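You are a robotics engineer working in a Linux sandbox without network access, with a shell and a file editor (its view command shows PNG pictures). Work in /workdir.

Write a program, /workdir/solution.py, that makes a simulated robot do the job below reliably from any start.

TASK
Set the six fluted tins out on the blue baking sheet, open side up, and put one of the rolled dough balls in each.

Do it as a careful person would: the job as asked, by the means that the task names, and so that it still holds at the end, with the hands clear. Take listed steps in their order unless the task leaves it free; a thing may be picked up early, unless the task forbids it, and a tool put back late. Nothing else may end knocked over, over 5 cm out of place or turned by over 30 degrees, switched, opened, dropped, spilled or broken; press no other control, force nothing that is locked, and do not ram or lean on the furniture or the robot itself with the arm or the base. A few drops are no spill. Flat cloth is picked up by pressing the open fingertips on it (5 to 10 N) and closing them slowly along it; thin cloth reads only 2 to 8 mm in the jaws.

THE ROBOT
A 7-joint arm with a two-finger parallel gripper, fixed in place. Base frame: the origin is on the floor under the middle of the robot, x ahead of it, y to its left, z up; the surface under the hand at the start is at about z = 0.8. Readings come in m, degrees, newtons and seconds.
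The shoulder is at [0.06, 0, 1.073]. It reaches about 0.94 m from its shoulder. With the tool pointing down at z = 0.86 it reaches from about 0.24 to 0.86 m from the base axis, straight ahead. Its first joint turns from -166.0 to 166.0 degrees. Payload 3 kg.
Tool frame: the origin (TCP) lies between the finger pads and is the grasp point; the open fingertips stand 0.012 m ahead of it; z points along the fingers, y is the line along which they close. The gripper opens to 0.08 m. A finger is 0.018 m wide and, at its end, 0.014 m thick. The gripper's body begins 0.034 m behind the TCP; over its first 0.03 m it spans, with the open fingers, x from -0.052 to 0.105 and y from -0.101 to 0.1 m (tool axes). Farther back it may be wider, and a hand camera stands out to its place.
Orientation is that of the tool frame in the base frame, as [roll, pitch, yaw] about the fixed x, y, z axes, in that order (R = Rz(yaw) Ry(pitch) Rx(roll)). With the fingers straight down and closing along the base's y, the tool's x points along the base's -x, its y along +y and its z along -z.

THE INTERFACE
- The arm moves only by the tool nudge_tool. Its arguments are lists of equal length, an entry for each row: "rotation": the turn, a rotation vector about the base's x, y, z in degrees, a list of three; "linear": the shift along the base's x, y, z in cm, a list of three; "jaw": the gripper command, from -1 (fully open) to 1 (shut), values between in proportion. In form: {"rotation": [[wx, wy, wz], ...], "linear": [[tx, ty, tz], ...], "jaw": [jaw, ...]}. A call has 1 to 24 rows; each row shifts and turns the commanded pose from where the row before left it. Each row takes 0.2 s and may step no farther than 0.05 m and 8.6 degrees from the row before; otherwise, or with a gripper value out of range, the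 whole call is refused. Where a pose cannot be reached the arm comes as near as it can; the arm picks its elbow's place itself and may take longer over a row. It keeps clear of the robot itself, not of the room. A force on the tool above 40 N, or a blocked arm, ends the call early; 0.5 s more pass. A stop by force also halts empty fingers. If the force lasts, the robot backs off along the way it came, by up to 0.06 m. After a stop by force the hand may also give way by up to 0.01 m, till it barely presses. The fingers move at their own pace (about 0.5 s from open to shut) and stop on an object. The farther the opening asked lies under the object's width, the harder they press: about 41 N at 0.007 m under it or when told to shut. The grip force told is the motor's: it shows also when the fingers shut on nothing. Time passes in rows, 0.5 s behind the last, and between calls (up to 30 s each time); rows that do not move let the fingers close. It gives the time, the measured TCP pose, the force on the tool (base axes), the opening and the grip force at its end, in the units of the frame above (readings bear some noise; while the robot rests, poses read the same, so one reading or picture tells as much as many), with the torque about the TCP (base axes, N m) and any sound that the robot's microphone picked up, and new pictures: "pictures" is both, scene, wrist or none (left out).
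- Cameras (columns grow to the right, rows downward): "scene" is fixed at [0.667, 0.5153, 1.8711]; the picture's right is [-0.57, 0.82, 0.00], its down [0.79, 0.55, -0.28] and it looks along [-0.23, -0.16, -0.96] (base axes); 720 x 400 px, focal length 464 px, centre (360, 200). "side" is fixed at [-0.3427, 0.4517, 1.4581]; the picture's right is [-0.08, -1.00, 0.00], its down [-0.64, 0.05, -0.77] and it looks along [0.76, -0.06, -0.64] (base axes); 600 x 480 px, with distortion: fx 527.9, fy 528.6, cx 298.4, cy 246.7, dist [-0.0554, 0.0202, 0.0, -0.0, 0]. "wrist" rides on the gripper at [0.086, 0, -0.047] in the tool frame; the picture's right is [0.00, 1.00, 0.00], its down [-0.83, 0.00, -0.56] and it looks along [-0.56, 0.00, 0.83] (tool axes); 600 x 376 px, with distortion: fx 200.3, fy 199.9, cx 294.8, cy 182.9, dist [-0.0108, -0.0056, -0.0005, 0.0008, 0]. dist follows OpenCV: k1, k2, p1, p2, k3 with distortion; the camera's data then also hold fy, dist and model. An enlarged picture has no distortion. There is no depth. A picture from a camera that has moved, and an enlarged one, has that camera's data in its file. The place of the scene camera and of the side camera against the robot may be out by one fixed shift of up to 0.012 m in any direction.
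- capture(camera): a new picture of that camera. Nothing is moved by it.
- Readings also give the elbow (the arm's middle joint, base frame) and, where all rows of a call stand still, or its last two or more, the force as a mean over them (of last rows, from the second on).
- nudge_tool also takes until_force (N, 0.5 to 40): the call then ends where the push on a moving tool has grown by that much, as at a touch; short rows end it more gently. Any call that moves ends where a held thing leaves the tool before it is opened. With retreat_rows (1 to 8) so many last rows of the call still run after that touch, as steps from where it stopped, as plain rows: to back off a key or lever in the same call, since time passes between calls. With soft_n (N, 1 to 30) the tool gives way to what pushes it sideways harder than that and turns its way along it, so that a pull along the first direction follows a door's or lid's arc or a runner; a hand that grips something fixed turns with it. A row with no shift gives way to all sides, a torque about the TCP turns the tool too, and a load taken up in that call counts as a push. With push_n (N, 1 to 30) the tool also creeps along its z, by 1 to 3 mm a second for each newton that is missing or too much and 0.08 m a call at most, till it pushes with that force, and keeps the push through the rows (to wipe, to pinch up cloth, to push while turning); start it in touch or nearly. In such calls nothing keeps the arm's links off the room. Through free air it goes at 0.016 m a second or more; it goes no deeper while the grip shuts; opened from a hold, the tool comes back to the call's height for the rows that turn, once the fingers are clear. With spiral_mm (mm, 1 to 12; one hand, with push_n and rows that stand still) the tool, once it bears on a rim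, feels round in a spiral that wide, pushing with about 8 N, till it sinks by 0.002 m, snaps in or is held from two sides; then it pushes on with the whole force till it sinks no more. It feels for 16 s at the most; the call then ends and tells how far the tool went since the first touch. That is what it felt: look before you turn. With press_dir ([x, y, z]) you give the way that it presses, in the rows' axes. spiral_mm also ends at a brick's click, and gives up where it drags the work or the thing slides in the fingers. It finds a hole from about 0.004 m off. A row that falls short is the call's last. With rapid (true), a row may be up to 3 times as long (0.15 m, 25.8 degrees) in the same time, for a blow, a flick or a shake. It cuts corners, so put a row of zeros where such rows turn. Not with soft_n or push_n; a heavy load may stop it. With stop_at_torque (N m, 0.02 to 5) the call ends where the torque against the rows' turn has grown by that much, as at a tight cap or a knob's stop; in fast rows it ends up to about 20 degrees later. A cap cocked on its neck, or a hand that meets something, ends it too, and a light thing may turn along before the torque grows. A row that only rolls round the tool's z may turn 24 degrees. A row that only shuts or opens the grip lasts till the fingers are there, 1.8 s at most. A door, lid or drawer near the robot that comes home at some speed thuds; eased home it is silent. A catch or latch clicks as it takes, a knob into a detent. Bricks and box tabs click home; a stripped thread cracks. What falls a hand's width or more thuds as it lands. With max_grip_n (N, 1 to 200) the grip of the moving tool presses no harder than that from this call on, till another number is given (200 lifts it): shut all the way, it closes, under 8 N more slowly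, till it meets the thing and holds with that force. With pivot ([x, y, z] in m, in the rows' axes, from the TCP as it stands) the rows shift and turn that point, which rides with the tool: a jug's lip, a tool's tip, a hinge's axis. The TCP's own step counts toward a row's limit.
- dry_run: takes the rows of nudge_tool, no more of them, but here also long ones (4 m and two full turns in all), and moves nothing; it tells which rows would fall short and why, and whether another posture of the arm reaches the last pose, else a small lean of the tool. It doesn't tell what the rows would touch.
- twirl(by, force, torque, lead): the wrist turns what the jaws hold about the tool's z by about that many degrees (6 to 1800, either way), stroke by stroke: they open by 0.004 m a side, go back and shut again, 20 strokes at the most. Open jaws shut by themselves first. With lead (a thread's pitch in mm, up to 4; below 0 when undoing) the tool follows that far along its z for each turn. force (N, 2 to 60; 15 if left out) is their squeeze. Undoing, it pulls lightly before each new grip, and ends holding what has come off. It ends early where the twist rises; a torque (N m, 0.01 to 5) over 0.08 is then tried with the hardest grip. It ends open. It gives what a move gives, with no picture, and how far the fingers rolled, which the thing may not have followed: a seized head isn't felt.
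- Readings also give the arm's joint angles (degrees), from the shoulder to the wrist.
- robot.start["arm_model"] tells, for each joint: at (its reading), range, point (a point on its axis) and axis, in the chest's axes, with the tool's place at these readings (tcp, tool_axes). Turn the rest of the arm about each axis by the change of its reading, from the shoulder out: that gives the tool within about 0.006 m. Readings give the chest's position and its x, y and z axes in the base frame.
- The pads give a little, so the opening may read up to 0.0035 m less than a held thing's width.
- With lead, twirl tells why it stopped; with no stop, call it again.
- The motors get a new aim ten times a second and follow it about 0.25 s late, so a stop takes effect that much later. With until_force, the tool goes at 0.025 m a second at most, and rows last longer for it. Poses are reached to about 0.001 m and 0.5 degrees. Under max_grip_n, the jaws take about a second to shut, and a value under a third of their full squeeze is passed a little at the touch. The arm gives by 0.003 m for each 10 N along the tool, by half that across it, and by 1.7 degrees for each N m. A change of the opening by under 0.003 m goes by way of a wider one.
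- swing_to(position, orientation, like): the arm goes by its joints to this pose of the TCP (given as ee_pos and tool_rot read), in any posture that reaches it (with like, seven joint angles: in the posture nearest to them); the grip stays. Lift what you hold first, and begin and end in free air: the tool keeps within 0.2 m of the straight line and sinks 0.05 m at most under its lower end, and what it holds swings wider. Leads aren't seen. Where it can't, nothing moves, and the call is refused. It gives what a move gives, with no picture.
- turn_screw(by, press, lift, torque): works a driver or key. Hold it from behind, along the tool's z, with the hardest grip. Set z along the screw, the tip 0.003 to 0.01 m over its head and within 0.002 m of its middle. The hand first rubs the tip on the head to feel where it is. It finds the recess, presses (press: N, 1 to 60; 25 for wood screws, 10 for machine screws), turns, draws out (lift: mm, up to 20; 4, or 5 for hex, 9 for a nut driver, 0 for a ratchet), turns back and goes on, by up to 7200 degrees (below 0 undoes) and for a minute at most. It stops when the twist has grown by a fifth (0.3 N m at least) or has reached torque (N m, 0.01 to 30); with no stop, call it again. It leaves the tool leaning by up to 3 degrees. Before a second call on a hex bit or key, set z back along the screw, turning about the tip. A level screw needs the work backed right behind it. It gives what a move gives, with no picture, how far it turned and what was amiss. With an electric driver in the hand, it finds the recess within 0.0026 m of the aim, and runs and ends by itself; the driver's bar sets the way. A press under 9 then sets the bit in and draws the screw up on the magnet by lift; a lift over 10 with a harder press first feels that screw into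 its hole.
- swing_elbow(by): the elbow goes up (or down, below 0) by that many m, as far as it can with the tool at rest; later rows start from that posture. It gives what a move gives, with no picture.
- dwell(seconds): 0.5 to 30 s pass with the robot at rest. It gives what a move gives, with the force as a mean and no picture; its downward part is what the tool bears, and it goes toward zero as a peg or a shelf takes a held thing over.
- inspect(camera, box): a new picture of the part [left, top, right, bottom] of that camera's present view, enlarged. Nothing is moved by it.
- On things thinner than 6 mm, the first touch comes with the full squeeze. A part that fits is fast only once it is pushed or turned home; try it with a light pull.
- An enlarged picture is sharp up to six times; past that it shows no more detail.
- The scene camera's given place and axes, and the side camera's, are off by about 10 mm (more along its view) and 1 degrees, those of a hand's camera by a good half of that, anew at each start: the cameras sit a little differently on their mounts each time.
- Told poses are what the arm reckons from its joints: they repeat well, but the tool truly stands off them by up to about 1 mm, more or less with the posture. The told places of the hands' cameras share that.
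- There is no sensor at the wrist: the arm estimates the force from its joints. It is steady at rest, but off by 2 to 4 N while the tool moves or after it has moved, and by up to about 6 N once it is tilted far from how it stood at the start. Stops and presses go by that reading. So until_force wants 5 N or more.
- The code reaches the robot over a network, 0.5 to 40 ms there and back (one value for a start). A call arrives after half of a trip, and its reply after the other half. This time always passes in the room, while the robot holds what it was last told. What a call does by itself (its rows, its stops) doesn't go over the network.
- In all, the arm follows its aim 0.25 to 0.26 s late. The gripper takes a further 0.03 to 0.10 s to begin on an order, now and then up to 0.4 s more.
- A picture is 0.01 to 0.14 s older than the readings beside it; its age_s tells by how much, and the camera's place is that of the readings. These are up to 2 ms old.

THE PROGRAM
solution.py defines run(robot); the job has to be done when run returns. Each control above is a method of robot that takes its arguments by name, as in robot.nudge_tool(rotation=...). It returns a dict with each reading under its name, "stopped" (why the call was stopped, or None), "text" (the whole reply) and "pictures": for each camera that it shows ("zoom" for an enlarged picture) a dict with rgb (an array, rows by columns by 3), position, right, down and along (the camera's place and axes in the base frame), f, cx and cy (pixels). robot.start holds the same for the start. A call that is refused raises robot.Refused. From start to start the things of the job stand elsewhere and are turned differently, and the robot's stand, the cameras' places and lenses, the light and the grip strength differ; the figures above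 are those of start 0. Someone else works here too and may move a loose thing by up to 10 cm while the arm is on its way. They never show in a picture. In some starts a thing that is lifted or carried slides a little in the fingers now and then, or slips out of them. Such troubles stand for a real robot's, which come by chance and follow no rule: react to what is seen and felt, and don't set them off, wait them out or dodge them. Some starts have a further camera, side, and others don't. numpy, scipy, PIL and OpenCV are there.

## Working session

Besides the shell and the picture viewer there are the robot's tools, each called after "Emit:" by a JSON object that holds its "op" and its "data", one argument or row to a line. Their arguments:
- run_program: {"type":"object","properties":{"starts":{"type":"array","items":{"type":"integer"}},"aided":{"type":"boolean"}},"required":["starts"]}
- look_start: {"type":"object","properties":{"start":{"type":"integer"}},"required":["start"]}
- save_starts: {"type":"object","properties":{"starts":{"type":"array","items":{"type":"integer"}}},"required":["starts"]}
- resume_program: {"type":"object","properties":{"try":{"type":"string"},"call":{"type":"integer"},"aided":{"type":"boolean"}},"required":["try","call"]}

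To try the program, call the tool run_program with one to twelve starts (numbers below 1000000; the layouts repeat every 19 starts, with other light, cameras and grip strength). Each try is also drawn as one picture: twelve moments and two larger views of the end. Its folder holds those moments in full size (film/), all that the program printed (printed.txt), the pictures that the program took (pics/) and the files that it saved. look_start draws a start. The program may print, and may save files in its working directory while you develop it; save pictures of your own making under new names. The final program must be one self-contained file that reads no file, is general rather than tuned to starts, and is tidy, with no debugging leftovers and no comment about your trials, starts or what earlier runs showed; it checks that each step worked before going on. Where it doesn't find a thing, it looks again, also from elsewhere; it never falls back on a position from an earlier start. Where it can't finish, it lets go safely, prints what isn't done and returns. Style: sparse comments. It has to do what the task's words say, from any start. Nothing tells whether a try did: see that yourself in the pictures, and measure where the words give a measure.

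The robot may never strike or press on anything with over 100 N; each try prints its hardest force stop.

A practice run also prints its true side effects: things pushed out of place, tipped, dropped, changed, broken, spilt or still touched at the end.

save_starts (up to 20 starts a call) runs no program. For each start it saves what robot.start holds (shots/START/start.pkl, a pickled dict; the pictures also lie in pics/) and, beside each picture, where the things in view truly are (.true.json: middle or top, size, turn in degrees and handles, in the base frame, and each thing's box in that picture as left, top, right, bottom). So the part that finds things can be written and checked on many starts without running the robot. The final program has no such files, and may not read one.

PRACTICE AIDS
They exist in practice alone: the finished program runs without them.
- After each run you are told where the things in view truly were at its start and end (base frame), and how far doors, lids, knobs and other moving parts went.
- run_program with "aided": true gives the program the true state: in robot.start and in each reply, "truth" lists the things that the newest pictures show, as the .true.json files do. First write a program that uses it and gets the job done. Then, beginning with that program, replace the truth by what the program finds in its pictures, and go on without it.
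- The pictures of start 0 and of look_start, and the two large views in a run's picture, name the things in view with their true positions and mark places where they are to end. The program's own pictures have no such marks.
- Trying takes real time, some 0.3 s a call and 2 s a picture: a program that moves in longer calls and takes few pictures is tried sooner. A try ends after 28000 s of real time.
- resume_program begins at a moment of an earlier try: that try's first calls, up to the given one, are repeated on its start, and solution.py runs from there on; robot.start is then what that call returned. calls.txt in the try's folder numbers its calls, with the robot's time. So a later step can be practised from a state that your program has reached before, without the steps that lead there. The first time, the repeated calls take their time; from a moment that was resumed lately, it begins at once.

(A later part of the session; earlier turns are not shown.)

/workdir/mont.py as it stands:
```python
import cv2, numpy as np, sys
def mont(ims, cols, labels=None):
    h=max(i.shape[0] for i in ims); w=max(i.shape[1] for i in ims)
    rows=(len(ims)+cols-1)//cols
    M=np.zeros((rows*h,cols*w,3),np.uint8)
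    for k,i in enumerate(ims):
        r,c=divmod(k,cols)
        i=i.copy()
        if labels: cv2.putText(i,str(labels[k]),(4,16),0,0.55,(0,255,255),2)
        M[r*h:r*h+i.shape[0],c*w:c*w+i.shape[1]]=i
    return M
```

```bash
cd /workdir; cat > colstat.py <<'E'
import json,pickle,numpy as np,cv2,glob
S=sorted(int(p.split('/')[1]) for p in glob.glob('shots/*'))
def proj(c,P):
    d=np.asarray(P)-c['position']; x=d@c['right']/(d@c['along']); y=d@c['down']/(d@c['along'])
    if 'dist' in c:
        k=c['dist']; r=x*x+y*y; s=1+k[0]*r+k[1]*r*r; x,y=x*s,y*s
    return np.stack([c['cx']+c['f']*x,c['cy']+c['f']*y],-1)
for cam in ['scene','wrist']:
  print(cam)
  for s in S:
    d=pickle.load(open(f'shots/{s}/start.pkl','rb')); c=d['pictures'][cam]
    T=json.load(open(f'shots/{s}/pics/000_{cam}.true.json'))['things']
    im=c['rgb'].astype(float)+4
    U=np.log(im[...,0]/im[...,1]); V=np.log(im[...,2]/im[...,1]); L=im.mean(2)
    out=''
    m=(U>0.45)&(V<-0.1)
    out+='table %.2f %.2f %3d |'%(np.median(U[m]),np.median(V[m]),np.median(L[m]))
    for nm in ['ball','tin','sheet']:
        px=[]
        for t in T:
            if nm in t['name']:
                l,tp,r,b=t['box']; cx,cy=(l+r)/2,(tp+b)/2; w,h=(r-l)/4,(b-tp)/4
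                sl=np.s_[int(cy-h):int(cy+h)+1,int(cx-w):int(cx+w)+1]
                if U[sl].size: px.append([np.median(U[sl]),np.median(V[sl]),np.median(L[sl])])
        if px: out+=' %s %.2f %.2f %3d |'%(nm,*np.median(px,0))
    print(s,out,'noise %.1f'%np.median(np.abs(cv2.Laplacian(L,-1))))
E
python3 colstat.py | awk 'NR<=30 || (NR>40 && NR<=66)'
```

```text
scene
0 table 0.52 -0.43  72 | ball 0.26 -0.46  97 | tin -0.02 -0.06 101 | sheet -0.28 0.27  86 | noise 3.0
1 table 0.51 -0.37  84 | ball 0.28 -0.47 108 | tin 0.01 -0.06 118 | sheet -0.25 0.27 102 | noise 4.7
2 table 0.55 -0.46  86 | ball 0.29 -0.52 124 | tin 0.02 -0.10 135 | sheet -0.24 0.22 108 | noise 3.7
3 table 0.53 -0.38  89 | ball 0.26 -0.45 131 | tin 0.02 -0.06 123 | sheet -0.24 0.26  97 | noise 4.0
4 table 0.52 -0.46  95 | ball 0.28 -0.51 132 | tin 0.04 -0.13 126 | sheet -0.23 0.21 109 | noise 2.3
5 table 0.55 -0.39  77 | ball 0.30 -0.44 119 | tin 0.04 -0.05  97 | sheet -0.23 0.29  82 | noise 4.7
6 table 0.57 -0.41  84 | ball 0.36 -0.51 101 | tin 0.08 -0.10 141 | sheet -0.16 0.21 102 | noise 4.0
7 table 0.53 -0.37 103 | ball 0.31 -0.47 136 | tin 0.05 -0.07 174 | sheet -0.20 0.24 127 | noise 5.0
8 table 0.55 -0.41  79 | ball 0.27 -0.45 113 | tin 0.00 -0.05 110 | sheet -0.26 0.27  93 | noise 3.0
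9 table 0.51 -0.37  83 | ball 0.28 -0.46 115 | tin 0.02 -0.04 146 | sheet -0.24 0.27 123 | noise 4.7
10 table 0.54 -0.36  95 | ball 0.30 -0.45 140 | tin 0.05 -0.05 109 | sheet -0.22 0.29  81 | noise 4.3
11 table 0.64 -0.49  83 | ball 0.40 -0.53 124 | tin 0.13 -0.14  96 | sheet -0.14 0.20  84 | noise 3.3
12 table 0.55 -0.39  87 | ball 0.27 -0.45 126 | tin 0.00 -0.03 152 | sheet -0.27 0.29 117 | noise 7.0
13 table 0.54 -0.44  77 | ball 0.29 -0.51 112 | tin 0.03 -0.09  93 | sheet -0.24 0.24  80 | noise 2.7
14 table 0.53 -0.39  90 | ball 0.26 -0.44 129 | tin 0.01 -0.04 157 | sheet -0.26 0.29 116 | noise 5.0
15 table 0.52 -0.44  91 | ball 0.28 -0.49 147 | tin 0.03 -0.10 101 | sheet -0.24 0.24  81 | noise 5.0
16 table 0.53 -0.45  70 | ball 0.30 -0.50 105 | tin 0.03 -0.10  91 | sheet -0.24 0.24  73 | noise 3.3
17 table 0.53 -0.41  82 | ball 0.23 -0.44 130 | tin -0.02 -0.05 102 | sheet -0.29 0.28  76 | noise 2.3
18 table 0.52 -0.37  83 | ball 0.27 -0.44  99 | tin -0.01 -0.03 147 | sheet -0.27 0.29 114 | noise 5.7
19 table 0.57 -0.49  81 | ball 0.29 -0.53 129 | tin 0.05 -0.13 119 | sheet -0.22 0.21  96 | noise 3.7
23 table 0.56 -0.51  93 | ball 0.33 -0.62 125 | tin 0.08 -0.20 128 | sheet -0.17 0.13  92 | noise 3.3
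38 table 0.54 -0.45  69 | ball 0.29 -0.51 117 | tin 0.03 -0.09  77 | sheet -0.24 0.26  59 | noise 2.3
42 table 0.51 -0.47  71 | ball 0.24 -0.50 110 | tin -0.03 -0.09  91 | sheet -0.30 0.25  75 | noise 4.3
1000 table 0.50 -0.37  74 | ball 0.26 -0.44 108 | tin -0.01 -0.04 120 | sheet -0.28 0.30  94 | noise 6.0
1001 table 0.53 -0.45  78 | ball 0.28 -0.50 121 | tin 0.02 -0.09 106 | sheet -0.25 0.24  99 | noise 3.3
1002 table 0.51 -0.45  94 | ball 0.25 -0.50 141 | tin 0.01 -0.11 110 | sheet -0.26 0.23  82 | noise 2.7
1003 table 0.53 -0.39  81 | ball 0.23 -0.43 113 | tin -0.03 -0.03 119 | sheet -0.30 0.30  99 | noise 3.0
1004 table 0.56 -0.48  81 | ball 0.32 -0.55 114 | tin 0.05 -0.13 151 | sheet -0.21 0.19 111 | noise 6.3
1005 table 0.51 -0.40  83 | ball 0.27 -0.45 113 | tin -0.01 -0.06 104 | sheet -0.28 0.28  82 | noise 5.3
wristTraceback (most recent call last):
  File "/workdir/colstat.py", line 22, in <module>
    l,tp,r,b=t['box']; cx,cy=(l+r)/2,(tp+b)/2; w,h=(r-l)/4,(b-tp)/4
             ~^^^^^^^
KeyError: 'box'
```

```bash
cd /workdir; cat > solution.py <<'E'
import numpy as np, pickle
from scipy.spatial.transform import Rotation as Rot
SH=np.array([0.06,0])
def frame(yaw,tilt):
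    return Rot.from_euler('z', yaw, degrees=True).as_matrix() @ Rot.from_euler('y', -tilt, degrees=True).as_matrix() @ np.diag([-1.,1,-1])
def az(p): return np.degrees(np.arctan2(p[1],p[0]-0.06))
def run(robot):
    rec=[]
    def keep(r,tag):
        rec.append(dict(tag=tag,**{k:r.get(k) for k in ('ee_pos','tool_rot','width','pictures','truth')}))
    keep(robot.start,'start')
    T=robot.start['truth']
    cur=[np.array(robot.start['ee_pos']),0.,0.]
    def go(p,yaw,tilt,pic='wrist'):
        p=np.array(p,float)
        n=int(np.ceil(max(np.linalg.norm(p-cur[0])/0.045,(abs(yaw-cur[1])+abs(tilt-cur[2]))/8,1)))
        Rs=[frame(cur[1]+(yaw-cur[1])*k/n,cur[2]+(tilt-cur[2])*k/n) for k in range(n+1)]
        w=[list(Rot.from_matrix(b@a.T).as_rotvec(degrees=True)) for a,b in zip(Rs,Rs[1:])]
        l=[list((p-cur[0])*100/n)]*n
        while w:
            r=robot.nudge_tool(rotation=w[:24],linear=l[:24],jaw=[-1]*len(w[:24]),pictures=pic if len(w)<=24 else 'none'); w=w[24:]; l=l[24:]
        cur[:]=[p,yaw,tilt]
        R=Rot.from_euler('xyz',r['tool_rot'],degrees=True).as_matrix()
        if pic!='none': keep(r,'view')
        return np.round(1000*(r['ee_pos']-p),1),np.round(Rot.from_matrix(R@Rs[-1].T).as_rotvec(degrees=True),1),'out of reach' in r['text']
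    S=np.array([t['centre'][:2] for t in T if 'sheet' in t['name']][0])
    tins=np.array([t['centre'][:2] for t in T if 'tin' in t['name']]); Tc=tins.mean(0)
    B=np.array(sorted([t['centre'][:2] for t in T if 'ball' in t['name']],key=lambda b:np.linalg.norm(b-Tc))); Bc=B[:7].mean(0)
    def clip(p,r): d=p-SH; return SH+d*min(1,r/np.linalg.norm(d))
    out=[]
    for tgt,z,rel,tilt in [(Bc,1.03,0,0),((Bc+Tc)/2,1.03,85,-15),(Tc,0.98,10,0),(Tc,1.03,-70,15),(S,1.04,-70,0),(S,1.04,10,-10),(tins[0],0.9,30,0),(B[0],0.89,90,0),(B[2],0.89,0,0)]:
        p=clip(tgt,0.72)
        if z<0.95: go([*cur[0][:2],0.97],cur[1],0,'none'); go([*p,0.97],az(p)+rel,0,'none')
        out.append(go([*p,z],az(p)+rel,tilt))
    print(*[o for o in out if o[2]],out[-1],out[-2])
    pickle.dump(rec,open('rec.pkl','wb'))
E
```

```text
(no output)
```

Emit:
{"op": "run_program", "data": {
  "starts": [23,11,17,2,1006,16],
  "aided": true
}}

```text
start 23: the program ran to its end; ended at 29 s after 15 calls; force stops 0; side effects: none; picture: runs/008_start23/film.png
truly, at the start (base frame, m): blue baking sheet middle [0.72, 0.18, 0.804], turned -44.0 degrees; fluted tin middle [0.565, 0.468, 0.82], turned -48.0 degrees; fluted tin middle [0.508, 0.367, 0.812], turned -50.0 degrees; fluted tin middle [0.63, 0.527, 0.82], turned -48.0 degrees; fluted tin middle [0.693, 0.458, 0.82], turned -48.0 degrees; fluted tin middle [0.681, 0.608, 0.82], turned 50.0 degrees; fluted tin middle [0.758, 0.517, 0.82], turned -48.0 degrees; dough ball middle [0.39, 0.694, 0.818]; dough ball middle [0.393, 0.627, 0.819]; dough ball middle [0.469, 0.587, 0.82]; dough ball middle [0.529, 0.536, 0.82]; dough ball middle [0.281, 0.747, 0.819]; dough ball middle [0.325, 0.666, 0.82]; dough ball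 middle [0.413, 0.545, 0.817]; dough ball middle [0.209, 0.741, 0.819]; dough ball middle [0.247, 0.663, 0.82]
truly, at the end (base frame, m): blue baking sheet middle [0.72, 0.18, 0.804], turned -44.0 degrees; fluted tin middle [0.565, 0.468, 0.82], turned -48.0 degrees; fluted tin middle [0.508, 0.367, 0.812], turned -50.0 degrees; fluted tin middle [0.63, 0.527, 0.82], turned -48.0 degrees; fluted tin middle [0.693, 0.458, 0.82], turned -48.0 degrees; fluted tin middle [0.681, 0.608, 0.82], turned 50.0 degrees; fluted tin middle [0.758, 0.517, 0.82], turned -48.0 degrees; dough ball middle [0.39, 0.694, 0.818]; dough ball middle [0.393, 0.627, 0.819]; dough ball middle [0.469, 0.587, 0.82]; dough ball middle [0.529, 0.536, 0.82]; dough ball middle [0.281, 0.747, 0.819]; dough ball middle [0.325, 0.666, 0.82]; dough ball middle [0.413, 0.545, 0.817]; dough ball middle [0.209, 0.741, 0.819]; dough ball middle [0.247, 0.663, 0.82]
(array([ 0.6, -0.3,  1.5]), array([ 0.1, -0.1,  0. ]), False) (array([ 0.4, -0.7,  0.8]), array([-0.1, -0. ,  0.1]), False)

start 11: the program ran to its end; ended at 29 s after 15 calls; force stops 0; side effects: none; picture: runs/008_start11/film.png
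truly, at the start (base frame, m): blue baking sheet middle [0.61, -0.29, 0.804], turned -90.0 degrees; fluted tin middle [0.522, 0.091, 0.812], turned 80.0 degrees; fluted tin middle [0.671, -0.043, 0.82], turned 75.0 degrees; fluted tin middle [0.755, 0.015, 0.82], turned -90.0 degrees; fluted tin middle [0.755, -0.079, 0.82], turned -90.0 degrees; fluted tin middle [0.843, 0.063, 0.818], turned -12.0 degrees; fluted tin middle [0.843, -0.079, 0.82], turned -90.0 degrees; dough ball middle [0.716, 0.315, 0.818]; dough ball middle [0.672, 0.265, 0.819]; dough ball middle [0.697, 0.183, 0.82]; dough ball middle [0.703, 0.105, 0.82]; dough ball middle [0.677, 0.429, 0.819]; dough ball middle [0.651, 0.341, 0.82]; dough ball middle [0.628, 0.193, 0.817]; dough ball middle [0.622, 0.476, 0.819]; dough ball middle [0.593, 0.394, 0.82]
truly, at the end (base frame, m): blue baking sheet middle [0.61, -0.29, 0.804], turned -90.0 degrees; fluted tin middle [0.522, 0.091, 0.812], turned 80.0 degrees; fluted tin middle [0.671, -0.043, 0.82], turned 75.0 degrees; fluted tin middle [0.755, 0.015, 0.82], turned -90.0 degrees; fluted tin middle [0.755, -0.079, 0.82], turned -90.0 degrees; fluted tin middle [0.843, 0.063, 0.818], turned -12.0 degrees; fluted tin middle [0.843, -0.079, 0.82], turned -90.0 degrees; dough ball middle [0.716, 0.315, 0.818]; dough ball middle [0.672, 0.265, 0.819]; dough ball middle [0.697, 0.183, 0.82]; dough ball middle [0.703, 0.105, 0.82]; dough ball middle [0.677, 0.429, 0.819]; dough ball middle [0.651, 0.341, 0.82]; dough ball middle [0.628, 0.193, 0.817]; dough ball middle [0.622, 0.476, 0.819]; dough ball middle [0.593, 0.394, 0.82]
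(array([-1.3, -0.1,  1.3]), array([-0.1, -0. ,  0. ]), False) (array([-1.7,  0.7,  1.1]), array([-0.2, -0.1,  0. ]), False)

start 17: the program ran to its end; ended at 29 s after 15 calls; force stops 0; side effects: none; picture: runs/008_start17/film.png
truly, at the start (base frame, m): blue baking sheet middle [0.52, 0.193, 0.804], turned -44.0 degrees; fluted tin middle [0.237, 0.476, 0.812], turned -74.0 degrees; fluted tin middle [0.417, 0.377, 0.82], turned -45.0 degrees; fluted tin middle [0.39, 0.568, 0.816], turned -152.0 degrees; fluted tin middle [0.46, 0.46, 0.82], turned -89.0 degrees; fluted tin middle [0.469, 0.633, 0.818], turned -9.0 degrees; fluted tin middle [0.568, 0.536, 0.818], turned 32.0 degrees; dough ball middle [0.178, 0.694, 0.818]; dough ball middle [0.181, 0.627, 0.819]; dough ball middle [0.257, 0.587, 0.82]; dough ball middle [0.316, 0.536, 0.82]; dough ball middle [0.069, 0.746, 0.819]; dough ball middle [0.113, 0.666, 0.82]; dough ball middle [0.201, 0.545, 0.817]; dough ball middle [-0.003, 0.741, 0.819]; dough ball middle [0.035, 0.663, 0.82]
truly, at the end (base frame, m): blue baking sheet middle [0.52, 0.193, 0.804], turned -44.0 degrees; fluted tin middle [0.237, 0.476, 0.812], turned -74.0 degrees; fluted tin middle [0.417, 0.377, 0.82], turned -45.0 degrees; fluted tin middle [0.39, 0.568, 0.816], turned -152.0 degrees; fluted tin middle [0.46, 0.46, 0.82], turned -89.0 degrees; fluted tin middle [0.469, 0.633, 0.818], turned -9.0 degrees; fluted tin middle [0.568, 0.536, 0.818], turned 32.0 degrees; dough ball middle [0.178, 0.694, 0.818]; dough ball middle [0.181, 0.627, 0.819]; dough ball middle [0.257, 0.587, 0.82]; dough ball middle [0.316, 0.536, 0.82]; dough ball middle [0.069, 0.746, 0.819]; dough ball middle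 [0.113, 0.666, 0.82]; dough ball middle [0.201, 0.545, 0.817]; dough ball middle [-0.003, 0.741, 0.819]; dough ball middle [0.035, 0.663, 0.82]
(array([-0.4,  0.3,  1.7]), array([-0.1, -0.2, -0.2]), False) (array([-0.3,  0.5,  2.6]), array([ 0.3, -0. ,  0.1]), False)

start 2: the program ran to its end; ended at 28 s after 15 calls; force stops 0; side effects: none; picture: runs/008_start2/film.png
truly, at the start (base frame, m): blue baking sheet middle [0.091, -0.699, 0.804], turned -137.0 degrees; fluted tin middle [0.361, -0.525, 0.82], turned -136.0 degrees; fluted tin middle [0.238, -0.653, 0.816], turned 136.0 degrees; fluted tin middle [0.302, -0.584, 0.82], turned 50.0 degrees; fluted tin middle [0.224, -0.502, 0.812], turned 132.0 degrees; fluted tin middle [0.492, -0.647, 0.82], turned -69.0 degrees; fluted tin middle [0.414, -0.717, 0.82], turned -136.0 degrees; dough ball middle [0.588, -0.355, 0.818]; dough ball middle [0.521, -0.358, 0.819]; dough ball middle [0.481, -0.434, 0.82]; dough ball middle [0.43, -0.493, 0.82]; dough ball middle [0.64, -0.246, 0.819]; dough ball middle [0.56, -0.29, 0.82]; dough ball middle [0.439, -0.378, 0.817]; dough ball middle [0.635, -0.174, 0.819]; dough ball middle [0.557, -0.212, 0.82]
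truly, at the end (base frame, m): blue baking sheet middle [0.091, -0.699, 0.804], turned -137.0 degrees; fluted tin middle [0.361, -0.525, 0.82], turned -136.0 degrees; fluted tin middle [0.238, -0.653, 0.816], turned 136.0 degrees; fluted tin middle [0.302, -0.584, 0.82], turned 50.0 degrees; fluted tin middle [0.224, -0.502, 0.812], turned 132.0 degrees; fluted tin middle [0.492, -0.647, 0.82], turned -69.0 degrees; fluted tin middle [0.414, -0.717, 0.82], turned -136.0 degrees; dough ball middle [0.588, -0.355, 0.818]; dough ball middle [0.521, -0.358, 0.819]; dough ball middle [0.481, -0.434, 0.82]; dough ball middle [0.43, -0.493, 0.82]; dough ball middle [0.64, -0.246, 0.819]; dough ball middle [0.56, -0.29, 0.82]; dough ball middle [0.439, -0.378, 0.817]; dough ball middle [0.635, -0.174, 0.819]; dough ball middle [0.557, -0.212, 0.82]
(array([0.9, 1.5, 1.1]), array([-0.1,  0.1,  0.1]), False) (array([1. , 1. , 1.2]), array([ 0.2,  0.1, -0.1]), False)

start 1006: the program ran to its end; ended at 30 s after 15 calls; force stops 0; side effects: none; picture: runs/008_start1006/film.png
truly, at the start (base frame, m): blue baking sheet middle [0.62, 0.08, 0.804], turned -44.0 degrees; fluted tin middle [0.417, 0.331, 0.818], turned -160.0 degrees; fluted tin middle [0.519, 0.285, 0.82], turned -47.0 degrees; fluted tin middle [0.482, 0.474, 0.812], turned -116.0 degrees; fluted tin middle [0.583, 0.346, 0.82], turned -47.0 degrees; fluted tin middle [0.584, 0.525, 0.82], turned 71.0 degrees; fluted tin middle [0.64, 0.428, 0.82], turned 142.0 degrees; dough ball middle [0.284, 0.588, 0.818]; dough ball middle [0.287, 0.521, 0.819]; dough ball middle [0.364, 0.481, 0.82]; dough ball middle [0.423, 0.43, 0.82]; dough ball middle [0.175, 0.64, 0.819]; dough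 ball middle [0.219, 0.56, 0.82]; dough ball middle [0.307, 0.439, 0.817]; dough ball middle [0.103, 0.635, 0.819]; dough ball middle [0.141, 0.557, 0.82]
truly, at the end (base frame, m): blue baking sheet middle [0.62, 0.08, 0.804], turned -44.0 degrees; fluted tin middle [0.417, 0.331, 0.818], turned -160.0 degrees; fluted tin middle [0.519, 0.285, 0.82], turned -47.0 degrees; fluted tin middle [0.482, 0.474, 0.812], turned -116.0 degrees; fluted tin middle [0.583, 0.346, 0.82], turned -47.0 degrees; fluted tin middle [0.584, 0.525, 0.82], turned 71.0 degrees; fluted tin middle [0.64, 0.428, 0.82], turned 142.0 degrees; dough ball middle [0.284, 0.588, 0.818]; dough ball middle [0.287, 0.521, 0.819]; dough ball middle [0.364, 0.481, 0.82]; dough ball middle [0.423, 0.43, 0.82]; dough ball middle [0.175, 0.64, 0.819]; dough ball middle [0.219, 0.56, 0.82]; dough ball middle [0.307, 0.439, 0.817]; dough ball middle [0.103, 0.635, 0.819]; dough ball middle [0.141, 0.557, 0.82]
(array([0. , 0.7, 1.9]), array([-0. , -0.1, -0. ]), False) (array([-0.5,  0.1,  1.3]), array([-0.2,  0.1, -0.1]), False)

start 16: the program ran to its end; ended at 30 s after 15 calls; force stops 0; side effects: none; picture: runs/008_start16/film.png
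truly, at the start (base frame, m): blue baking sheet middle [0.51, -0.39, 0.804], turned -90.0 degrees; fluted tin middle [0.651, -0.101, 0.82], turned -21.0 degrees; fluted tin middle [0.54, -0.239, 0.816], turned 95.0 degrees; fluted tin middle [0.71, 0.012, 0.812], turned -115.0 degrees; fluted tin middle [0.647, -0.235, 0.817], turned 91.0 degrees; fluted tin middle [0.743, -0.085, 0.82], turned -90.0 degrees; fluted tin middle [0.743, -0.179, 0.82], turned -90.0 degrees; dough ball middle [0.616, 0.215, 0.818]; dough ball middle [0.572, 0.165, 0.819]; dough ball middle [0.597, 0.083, 0.82]; dough ball middle [0.603, 0.005, 0.82]; dough ball middle [0.577, 0.329, 0.819]; dough ball middle [0.551, 0.241, 0.82]; dough ball middle [0.528, 0.093, 0.817]; dough ball middle [0.522, 0.376, 0.819]; dough ball middle [0.493, 0.294, 0.82]
truly, at the end (base frame, m): blue baking sheet middle [0.51, -0.39, 0.804], turned -90.0 degrees; fluted tin middle [0.651, -0.101, 0.82], turned -21.0 degrees; fluted tin middle [0.54, -0.239, 0.816], turned 95.0 degrees; fluted tin middle [0.71, 0.012, 0.812], turned -115.0 degrees; fluted tin middle [0.647, -0.235, 0.817], turned 91.0 degrees; fluted tin middle [0.743, -0.085, 0.82], turned -90.0 degrees; fluted tin middle [0.743, -0.179, 0.82], turned -90.0 degrees; dough ball middle [0.616, 0.215, 0.818]; dough ball middle [0.572, 0.165, 0.819]; dough ball middle [0.597, 0.083, 0.82]; dough ball middle [0.603, 0.005, 0.82]; dough ball middle [0.577, 0.329, 0.819]; dough ball middle [0.551, 0.241, 0.82]; dough ball middle [0.528, 0.093, 0.817]; dough ball middle [0.522, 0.376, 0.819]; dough ball middle [0.493, 0.294, 0.82]
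(array([-0.2,  1. ,  1.1]), array([ 0.1,  0.1, -0. ]), False) (array([-0.4,  0.4,  2. ]), array([-0.3, -0.1, -0. ]), False)
```

```bash
cd /workdir; ls runs/008_start17; python3 -c "
import pickle,cv2
from mont import mont
ims=[]
for s in (17,1006):
    rec=pickle.load(open(f'runs/008_start{s}/rec.pkl','rb'))
    ims+=[r['pictures']['wrist']['rgb'][:,:,::-1] for r in rec[1:7]]
cv2.imwrite('tmp/a.png',mont(ims,3))
"
```

```text
calls.txt
film
film.png
pics
printed.txt
rec.pkl
solution.py
```

View /workdir/tmp/a.png

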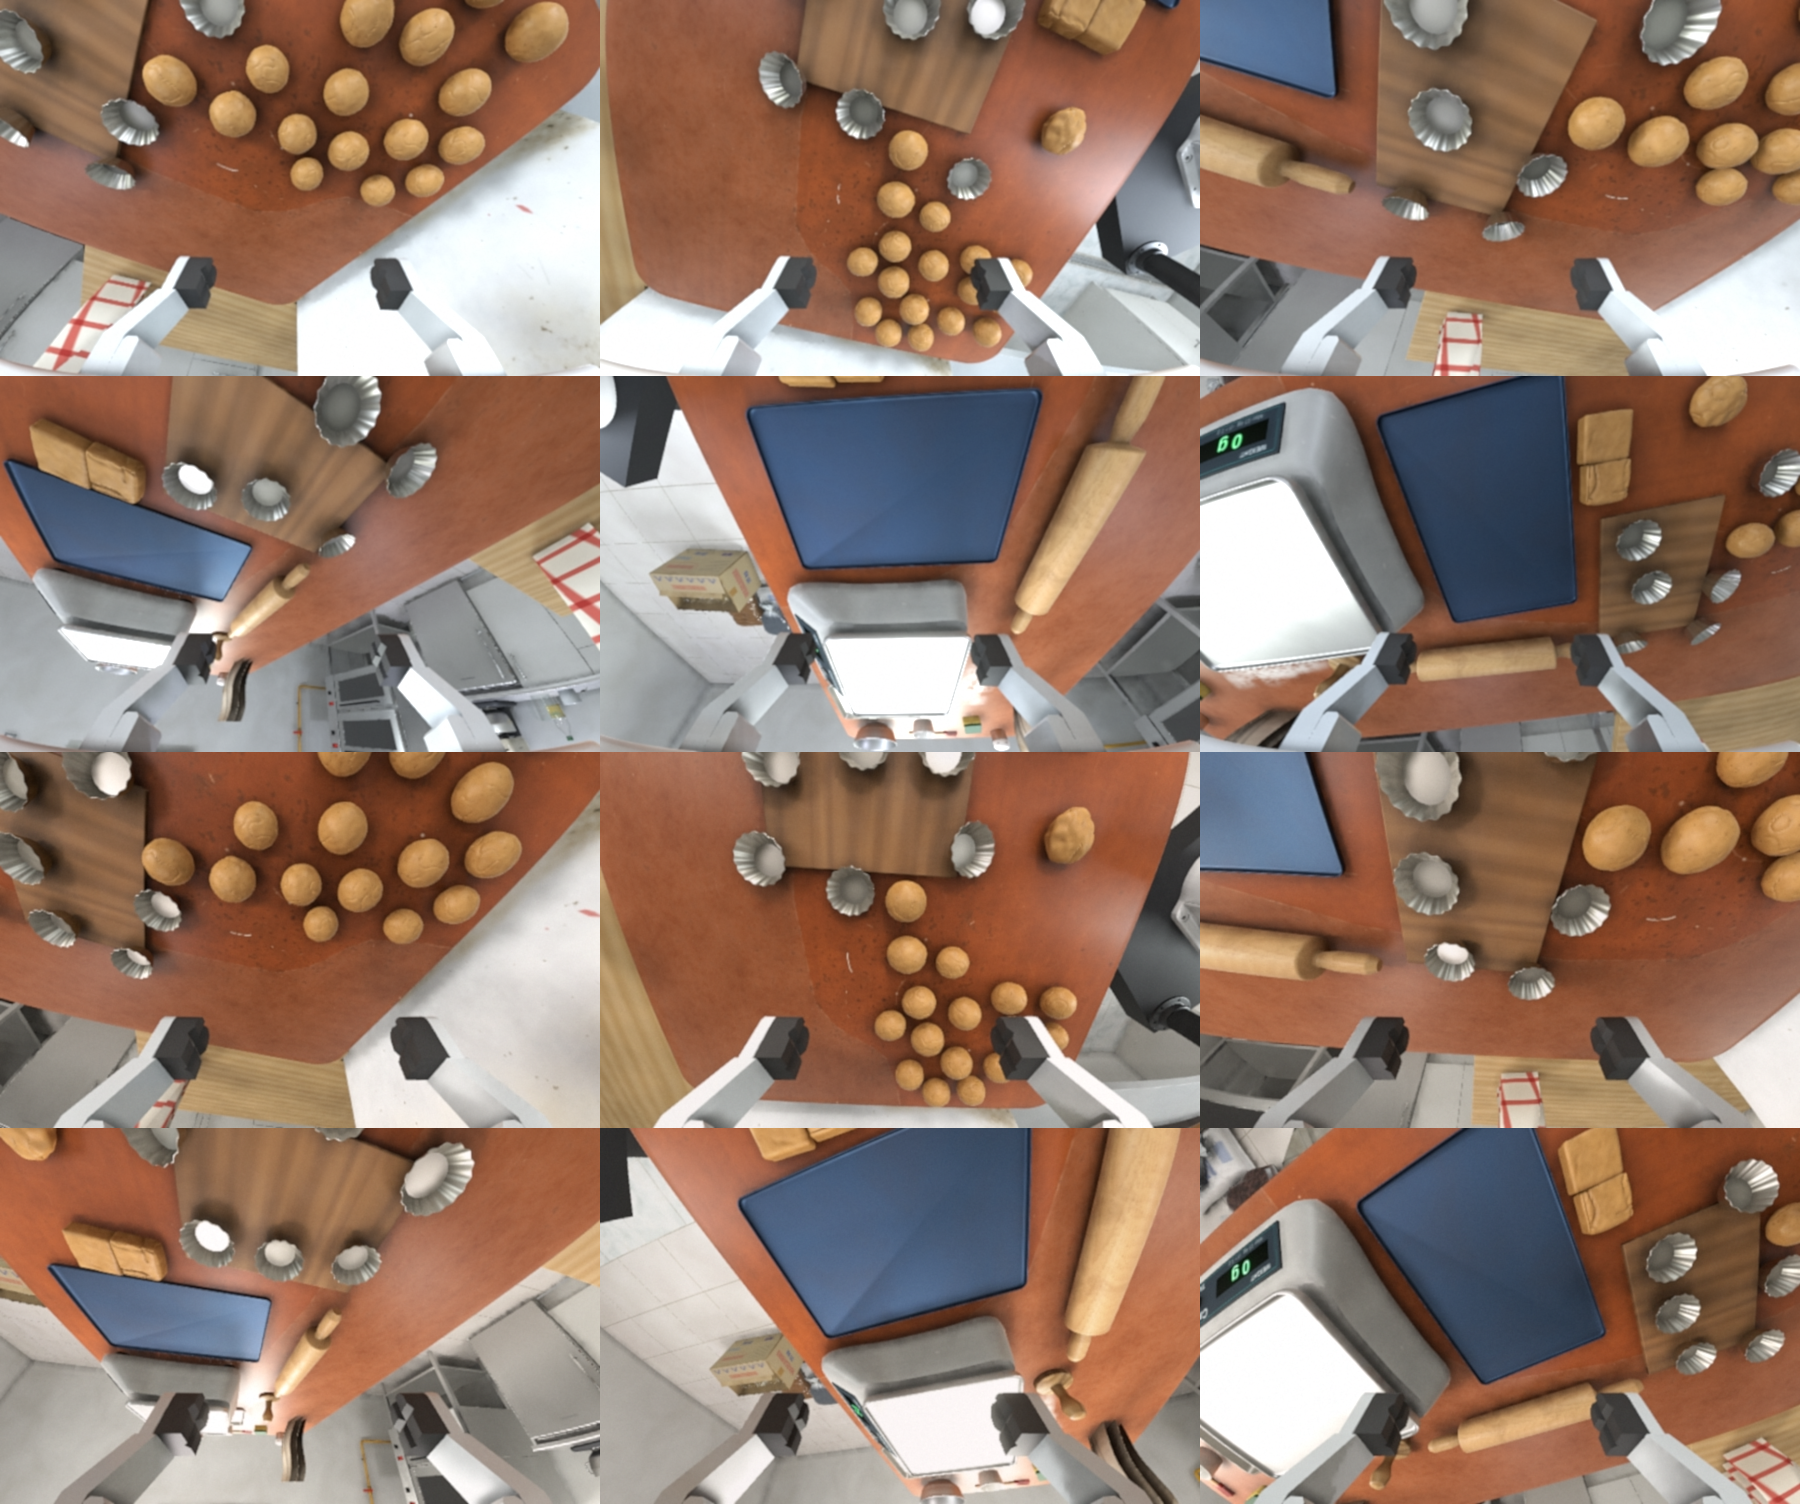

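```bash
cd /workdir; python3 -c "
import pickle,cv2,numpy as np
from mont import mont
ims=[]
for s,k in ((17,2),(1006,4),(11,6),(2,3),(23,8)):
    rec=pickle.load(open(f'runs/008_start{s}/rec.pkl','rb'))
    rgb=rec[k]['pictures']['wrist']['rgb']
    im=cv2.GaussianBlur(rgb.astype(np.float32),(0,0),0.7)+4
    U=np.log(im[...,0]/im[...,1]); V=np.log(im[...,2]/im[...,1])
    m=(U>0.45)&(V<-0.1); print(np.median(U[m]),np.median(V[m]))
    cm=lambda x,a,b: cv2.applyColorMap(np.clip((x-a)/(b-a)*255,0,255).astype(np.uint8),cv2.COLORMAP_TURBO)
    ims+=[rgb[:,:,::-1],cm(U,-0.4,0.8),cm(V,-0.8,0.4)]
cv2.imwrite('tmp/a.png',mont(ims,3))
"
```

```text
0.4916243 -0.35290253
0.52266824 -0.3750966
0.6299187 -0.48944926
0.5648049 -0.46191782
0.5755575 -0.4908756
```

View /workdir/tmp/a.png

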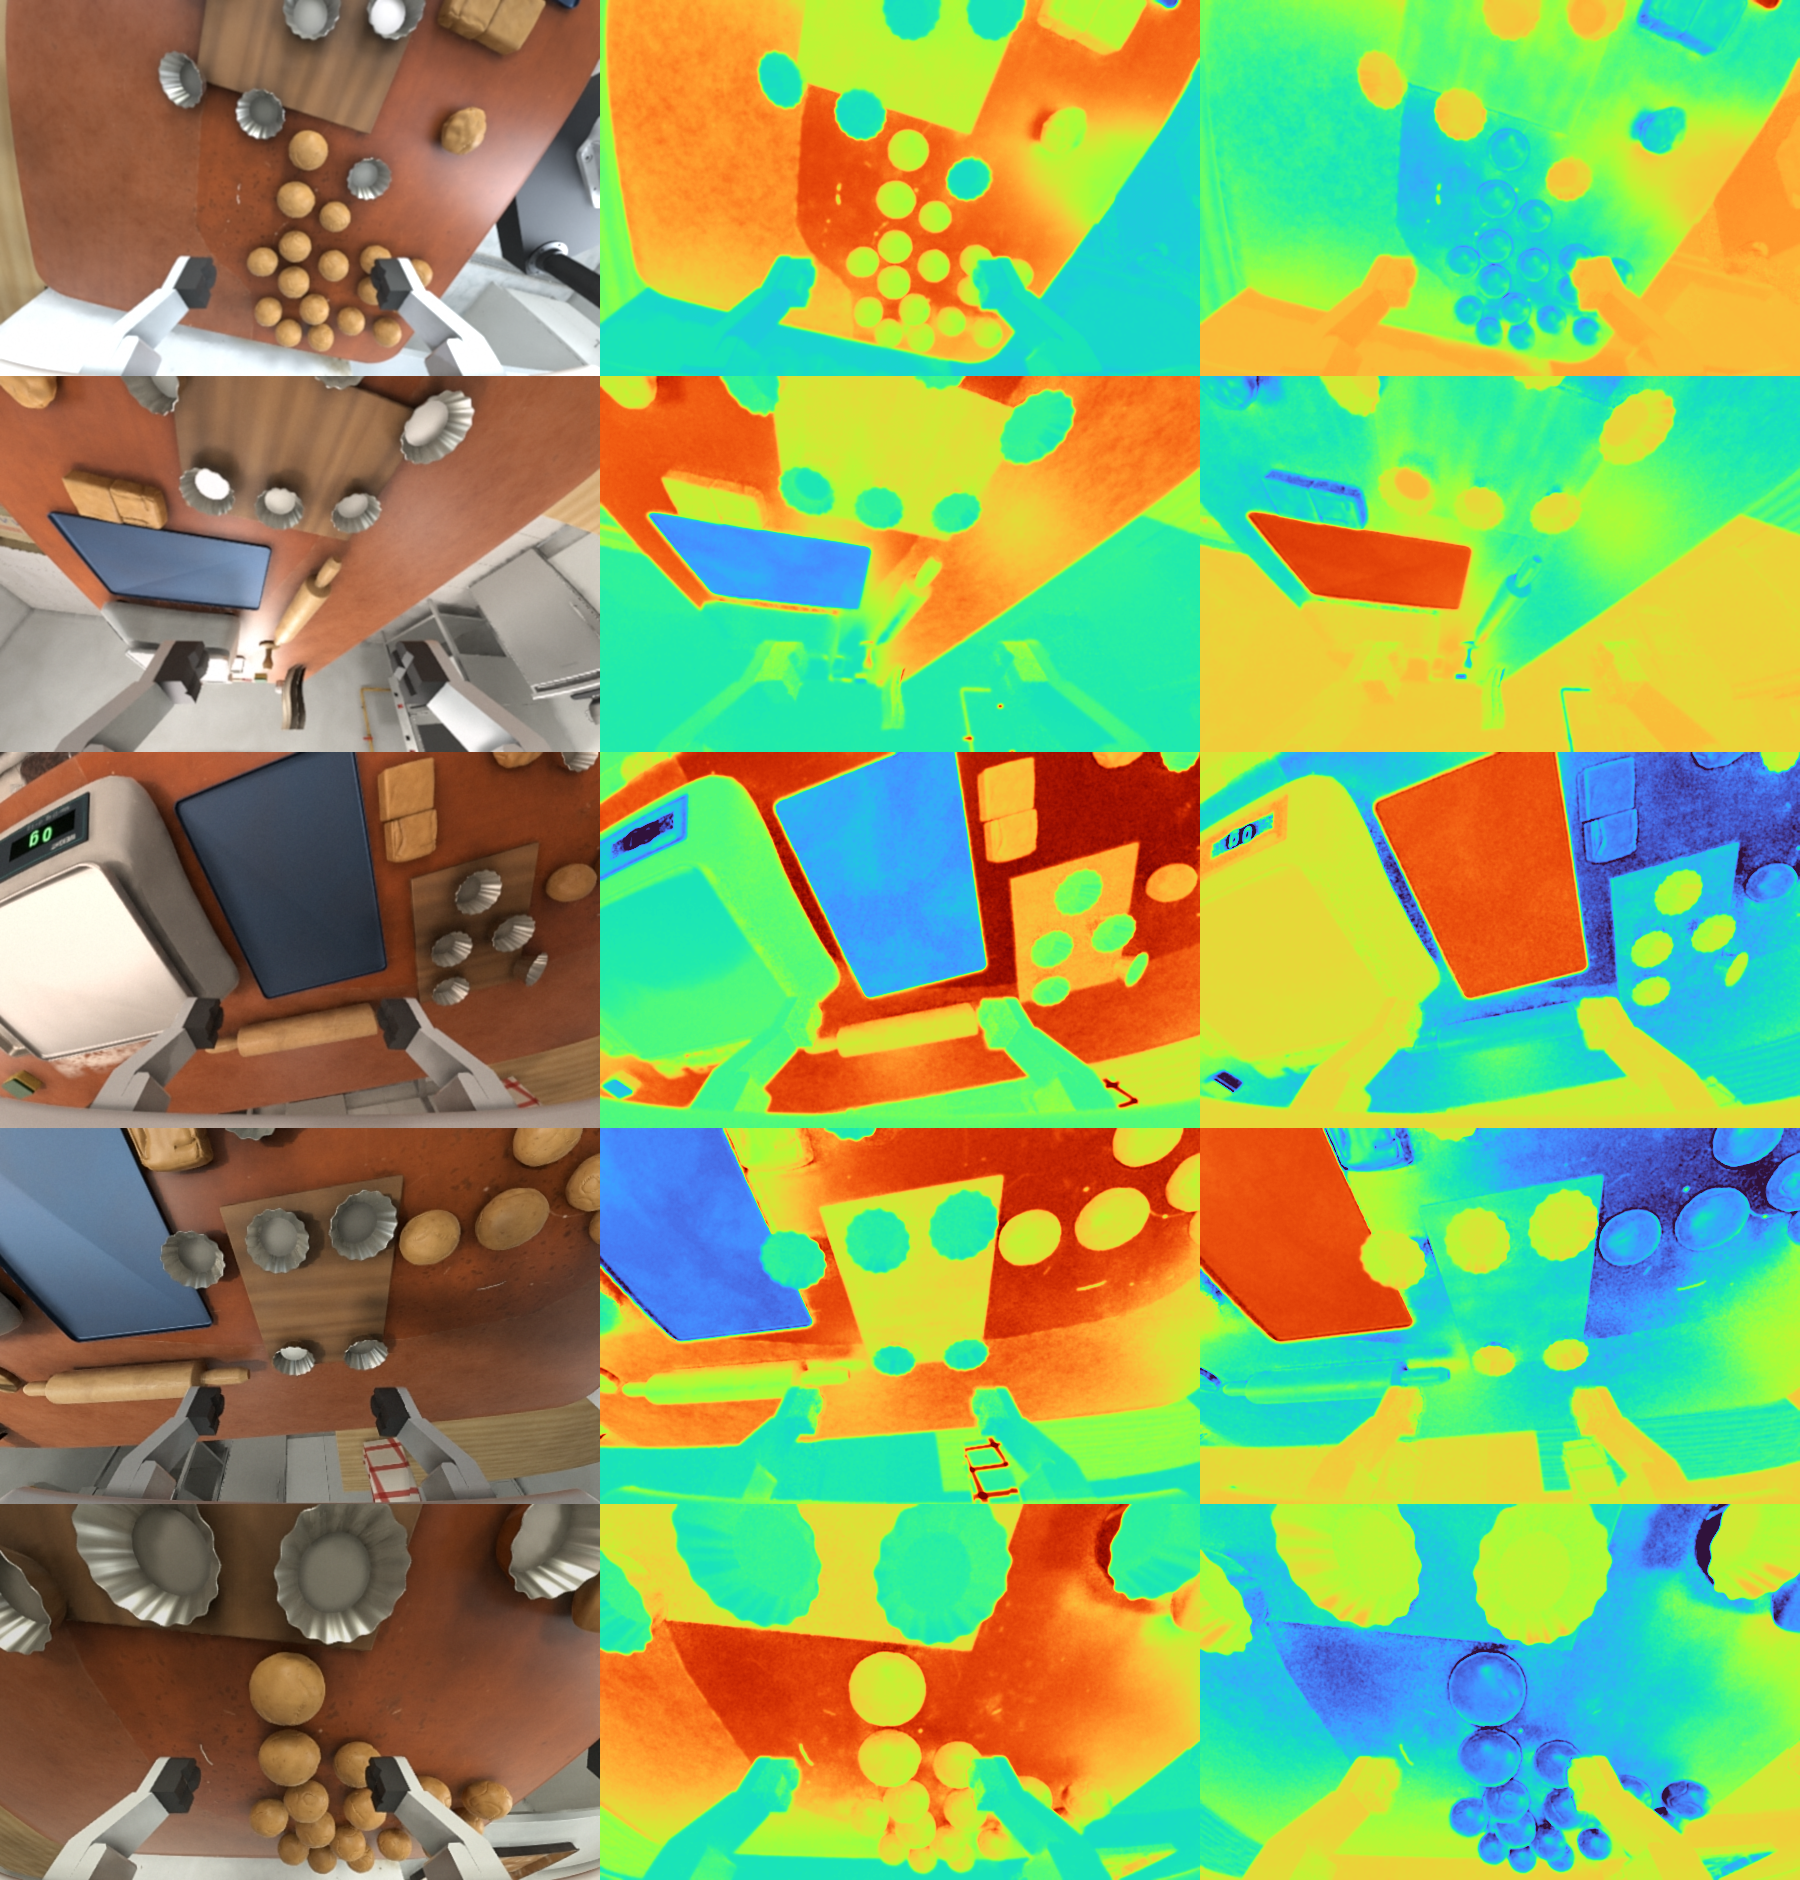

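```bash
cd /workdir; cat > h2.py <<'E'
import pickle,cv2,numpy as np
from mont import mont
def uv(rgb):
    im=cv2.GaussianBlur(rgb.astype(np.float32),(0,0),0.8)+4
    return np.log(im[...,0]/im[...,1]),np.log(im[...,2]/im[...,1]),im
def grey(rgbs):
    X=[]
    for r in rgbs:
        U,V,im=uv(r); m=(im.max(2)<235)&(im.min(2)>40); X.append(np.c_[U[m],V[m]][::7])
    X=np.vstack(X); c=np.array([0.03,-0.06])
    for rad in (0.16,0.12,0.08,0.06): c=np.median(X[np.linalg.norm(X-c,axis=1)<rad],0)
    return c
ims=[];lab=[]
for s in (17,1006,11,2,23,16):
    rec=pickle.load(open(f'runs/008_start{s}/rec.pkl','rb'))
    for cam in ('wrist','scene'):
        R=[r['pictures'][cam]['rgb'] for r in rec if cam in r['pictures']]
        g=grey(R); print(s,cam,g.round(3),np.round([grey([r]) for r in R],2).tolist()[:6])
        H=np.zeros((300,300))
        for r in R:
            U,V,im=uv(r); m=(im.max(2)<250)
            H+=np.histogram2d(V[m]-g[1],U[m]-g[0],300,[[-0.8,0.7],[-0.6,0.9]])[0]
        I=cv2.applyColorMap((np.log1p(H)/np.log1p(H.max())*255).astype(np.uint8),cv2.COLORMAP_TURBO)
        for k in range(0,300,40): I[k,::3]=255; I[::3,k]=255
        ims.append(cv2.resize(I,None,fx=1.4,fy=1.4)); lab.append(f'{s} {cam}')
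cv2.imwrite('tmp/a.png',mont(ims,4,lab))
E
python3 h2.py
```

```text
17 wrist [-0.025  0.009] [[-0.029999999329447746, 0.019999999552965164], [-0.019999999552965164, 0.0], [-0.03999999910593033, 0.019999999552965164], [-0.019999999552965164, 0.0], [-0.029999999329447746, 0.009999999776482582], [-0.019999999552965164, 0.0]]
17 scene [-0.027 -0.002] [[-0.029999999329447746, -0.0]]
1006 wrist [ 0.028 -0.047] [[0.029999999329447746, -0.05000000074505806], [0.029999999329447746, -0.029999999329447746], [0.009999999776482582, -0.019999999552965164], [0.029999999329447746, -0.05000000074505806], [0.029999999329447746, -0.05000000074505806], [0.029999999329447746, -0.05000000074505806]]
1006 scene [ 0.026 -0.054] [[0.029999999329447746, -0.05000000074505806]]
11 wrist [ 0.105 -0.099] [[0.10000000149011612, -0.10000000149011612], [0.10000000149011612, -0.07999999821186066], [0.10000000149011612, -0.09000000357627869], [0.10999999940395355, -0.10000000149011612], [0.10999999940395355, -0.10999999940395355], [0.10999999940395355, -0.11999999731779099]]
11 scene [ 0.101 -0.08 ] [[0.10000000149011612, -0.07999999821186066]]
2 wrist [ 0.011 -0.063] [[-0.0, -0.05000000074505806], [0.009999999776482582, -0.03999999910593033], [-0.009999999776482582, -0.03999999910593033], [0.009999999776482582, -0.07000000029802322], [0.009999999776482582, -0.07999999821186066], [0.019999999552965164, -0.07000000029802322]]
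2 scene [ 0.005 -0.049] [[0.009999999776482582, -0.05000000074505806]]
23 wrist [ 0.037 -0.108] [[0.05000000074505806, -0.10999999940395355], [0.009999999776482582, -0.05999999865889549], [0.009999999776482582, -0.07999999821186066], [0.019999999552965164, -0.09000000357627869], [0.03999999910593033, -0.10999999940395355], [0.03999999910593033, -0.10999999940395355]]
23 scene [ 0.038 -0.146] [[0.03999999910593033, -0.15000000596046448]]
16 wrist [-0.019 -0.024] [[-0.029999999329447746, -0.0], [-0.029999999329447746, 0.009999999776482582], [-0.03999999910593033, 0.009999999776482582], [-0.019999999552965164, -0.029999999329447746], [-0.019999999552965164, -0.029999999329447746], [-0.009999999776482582, -0.029999999329447746]]
16 scene [ 0.014 -0.052] [[0.009999999776482582, -0.05000000074505806]]
```

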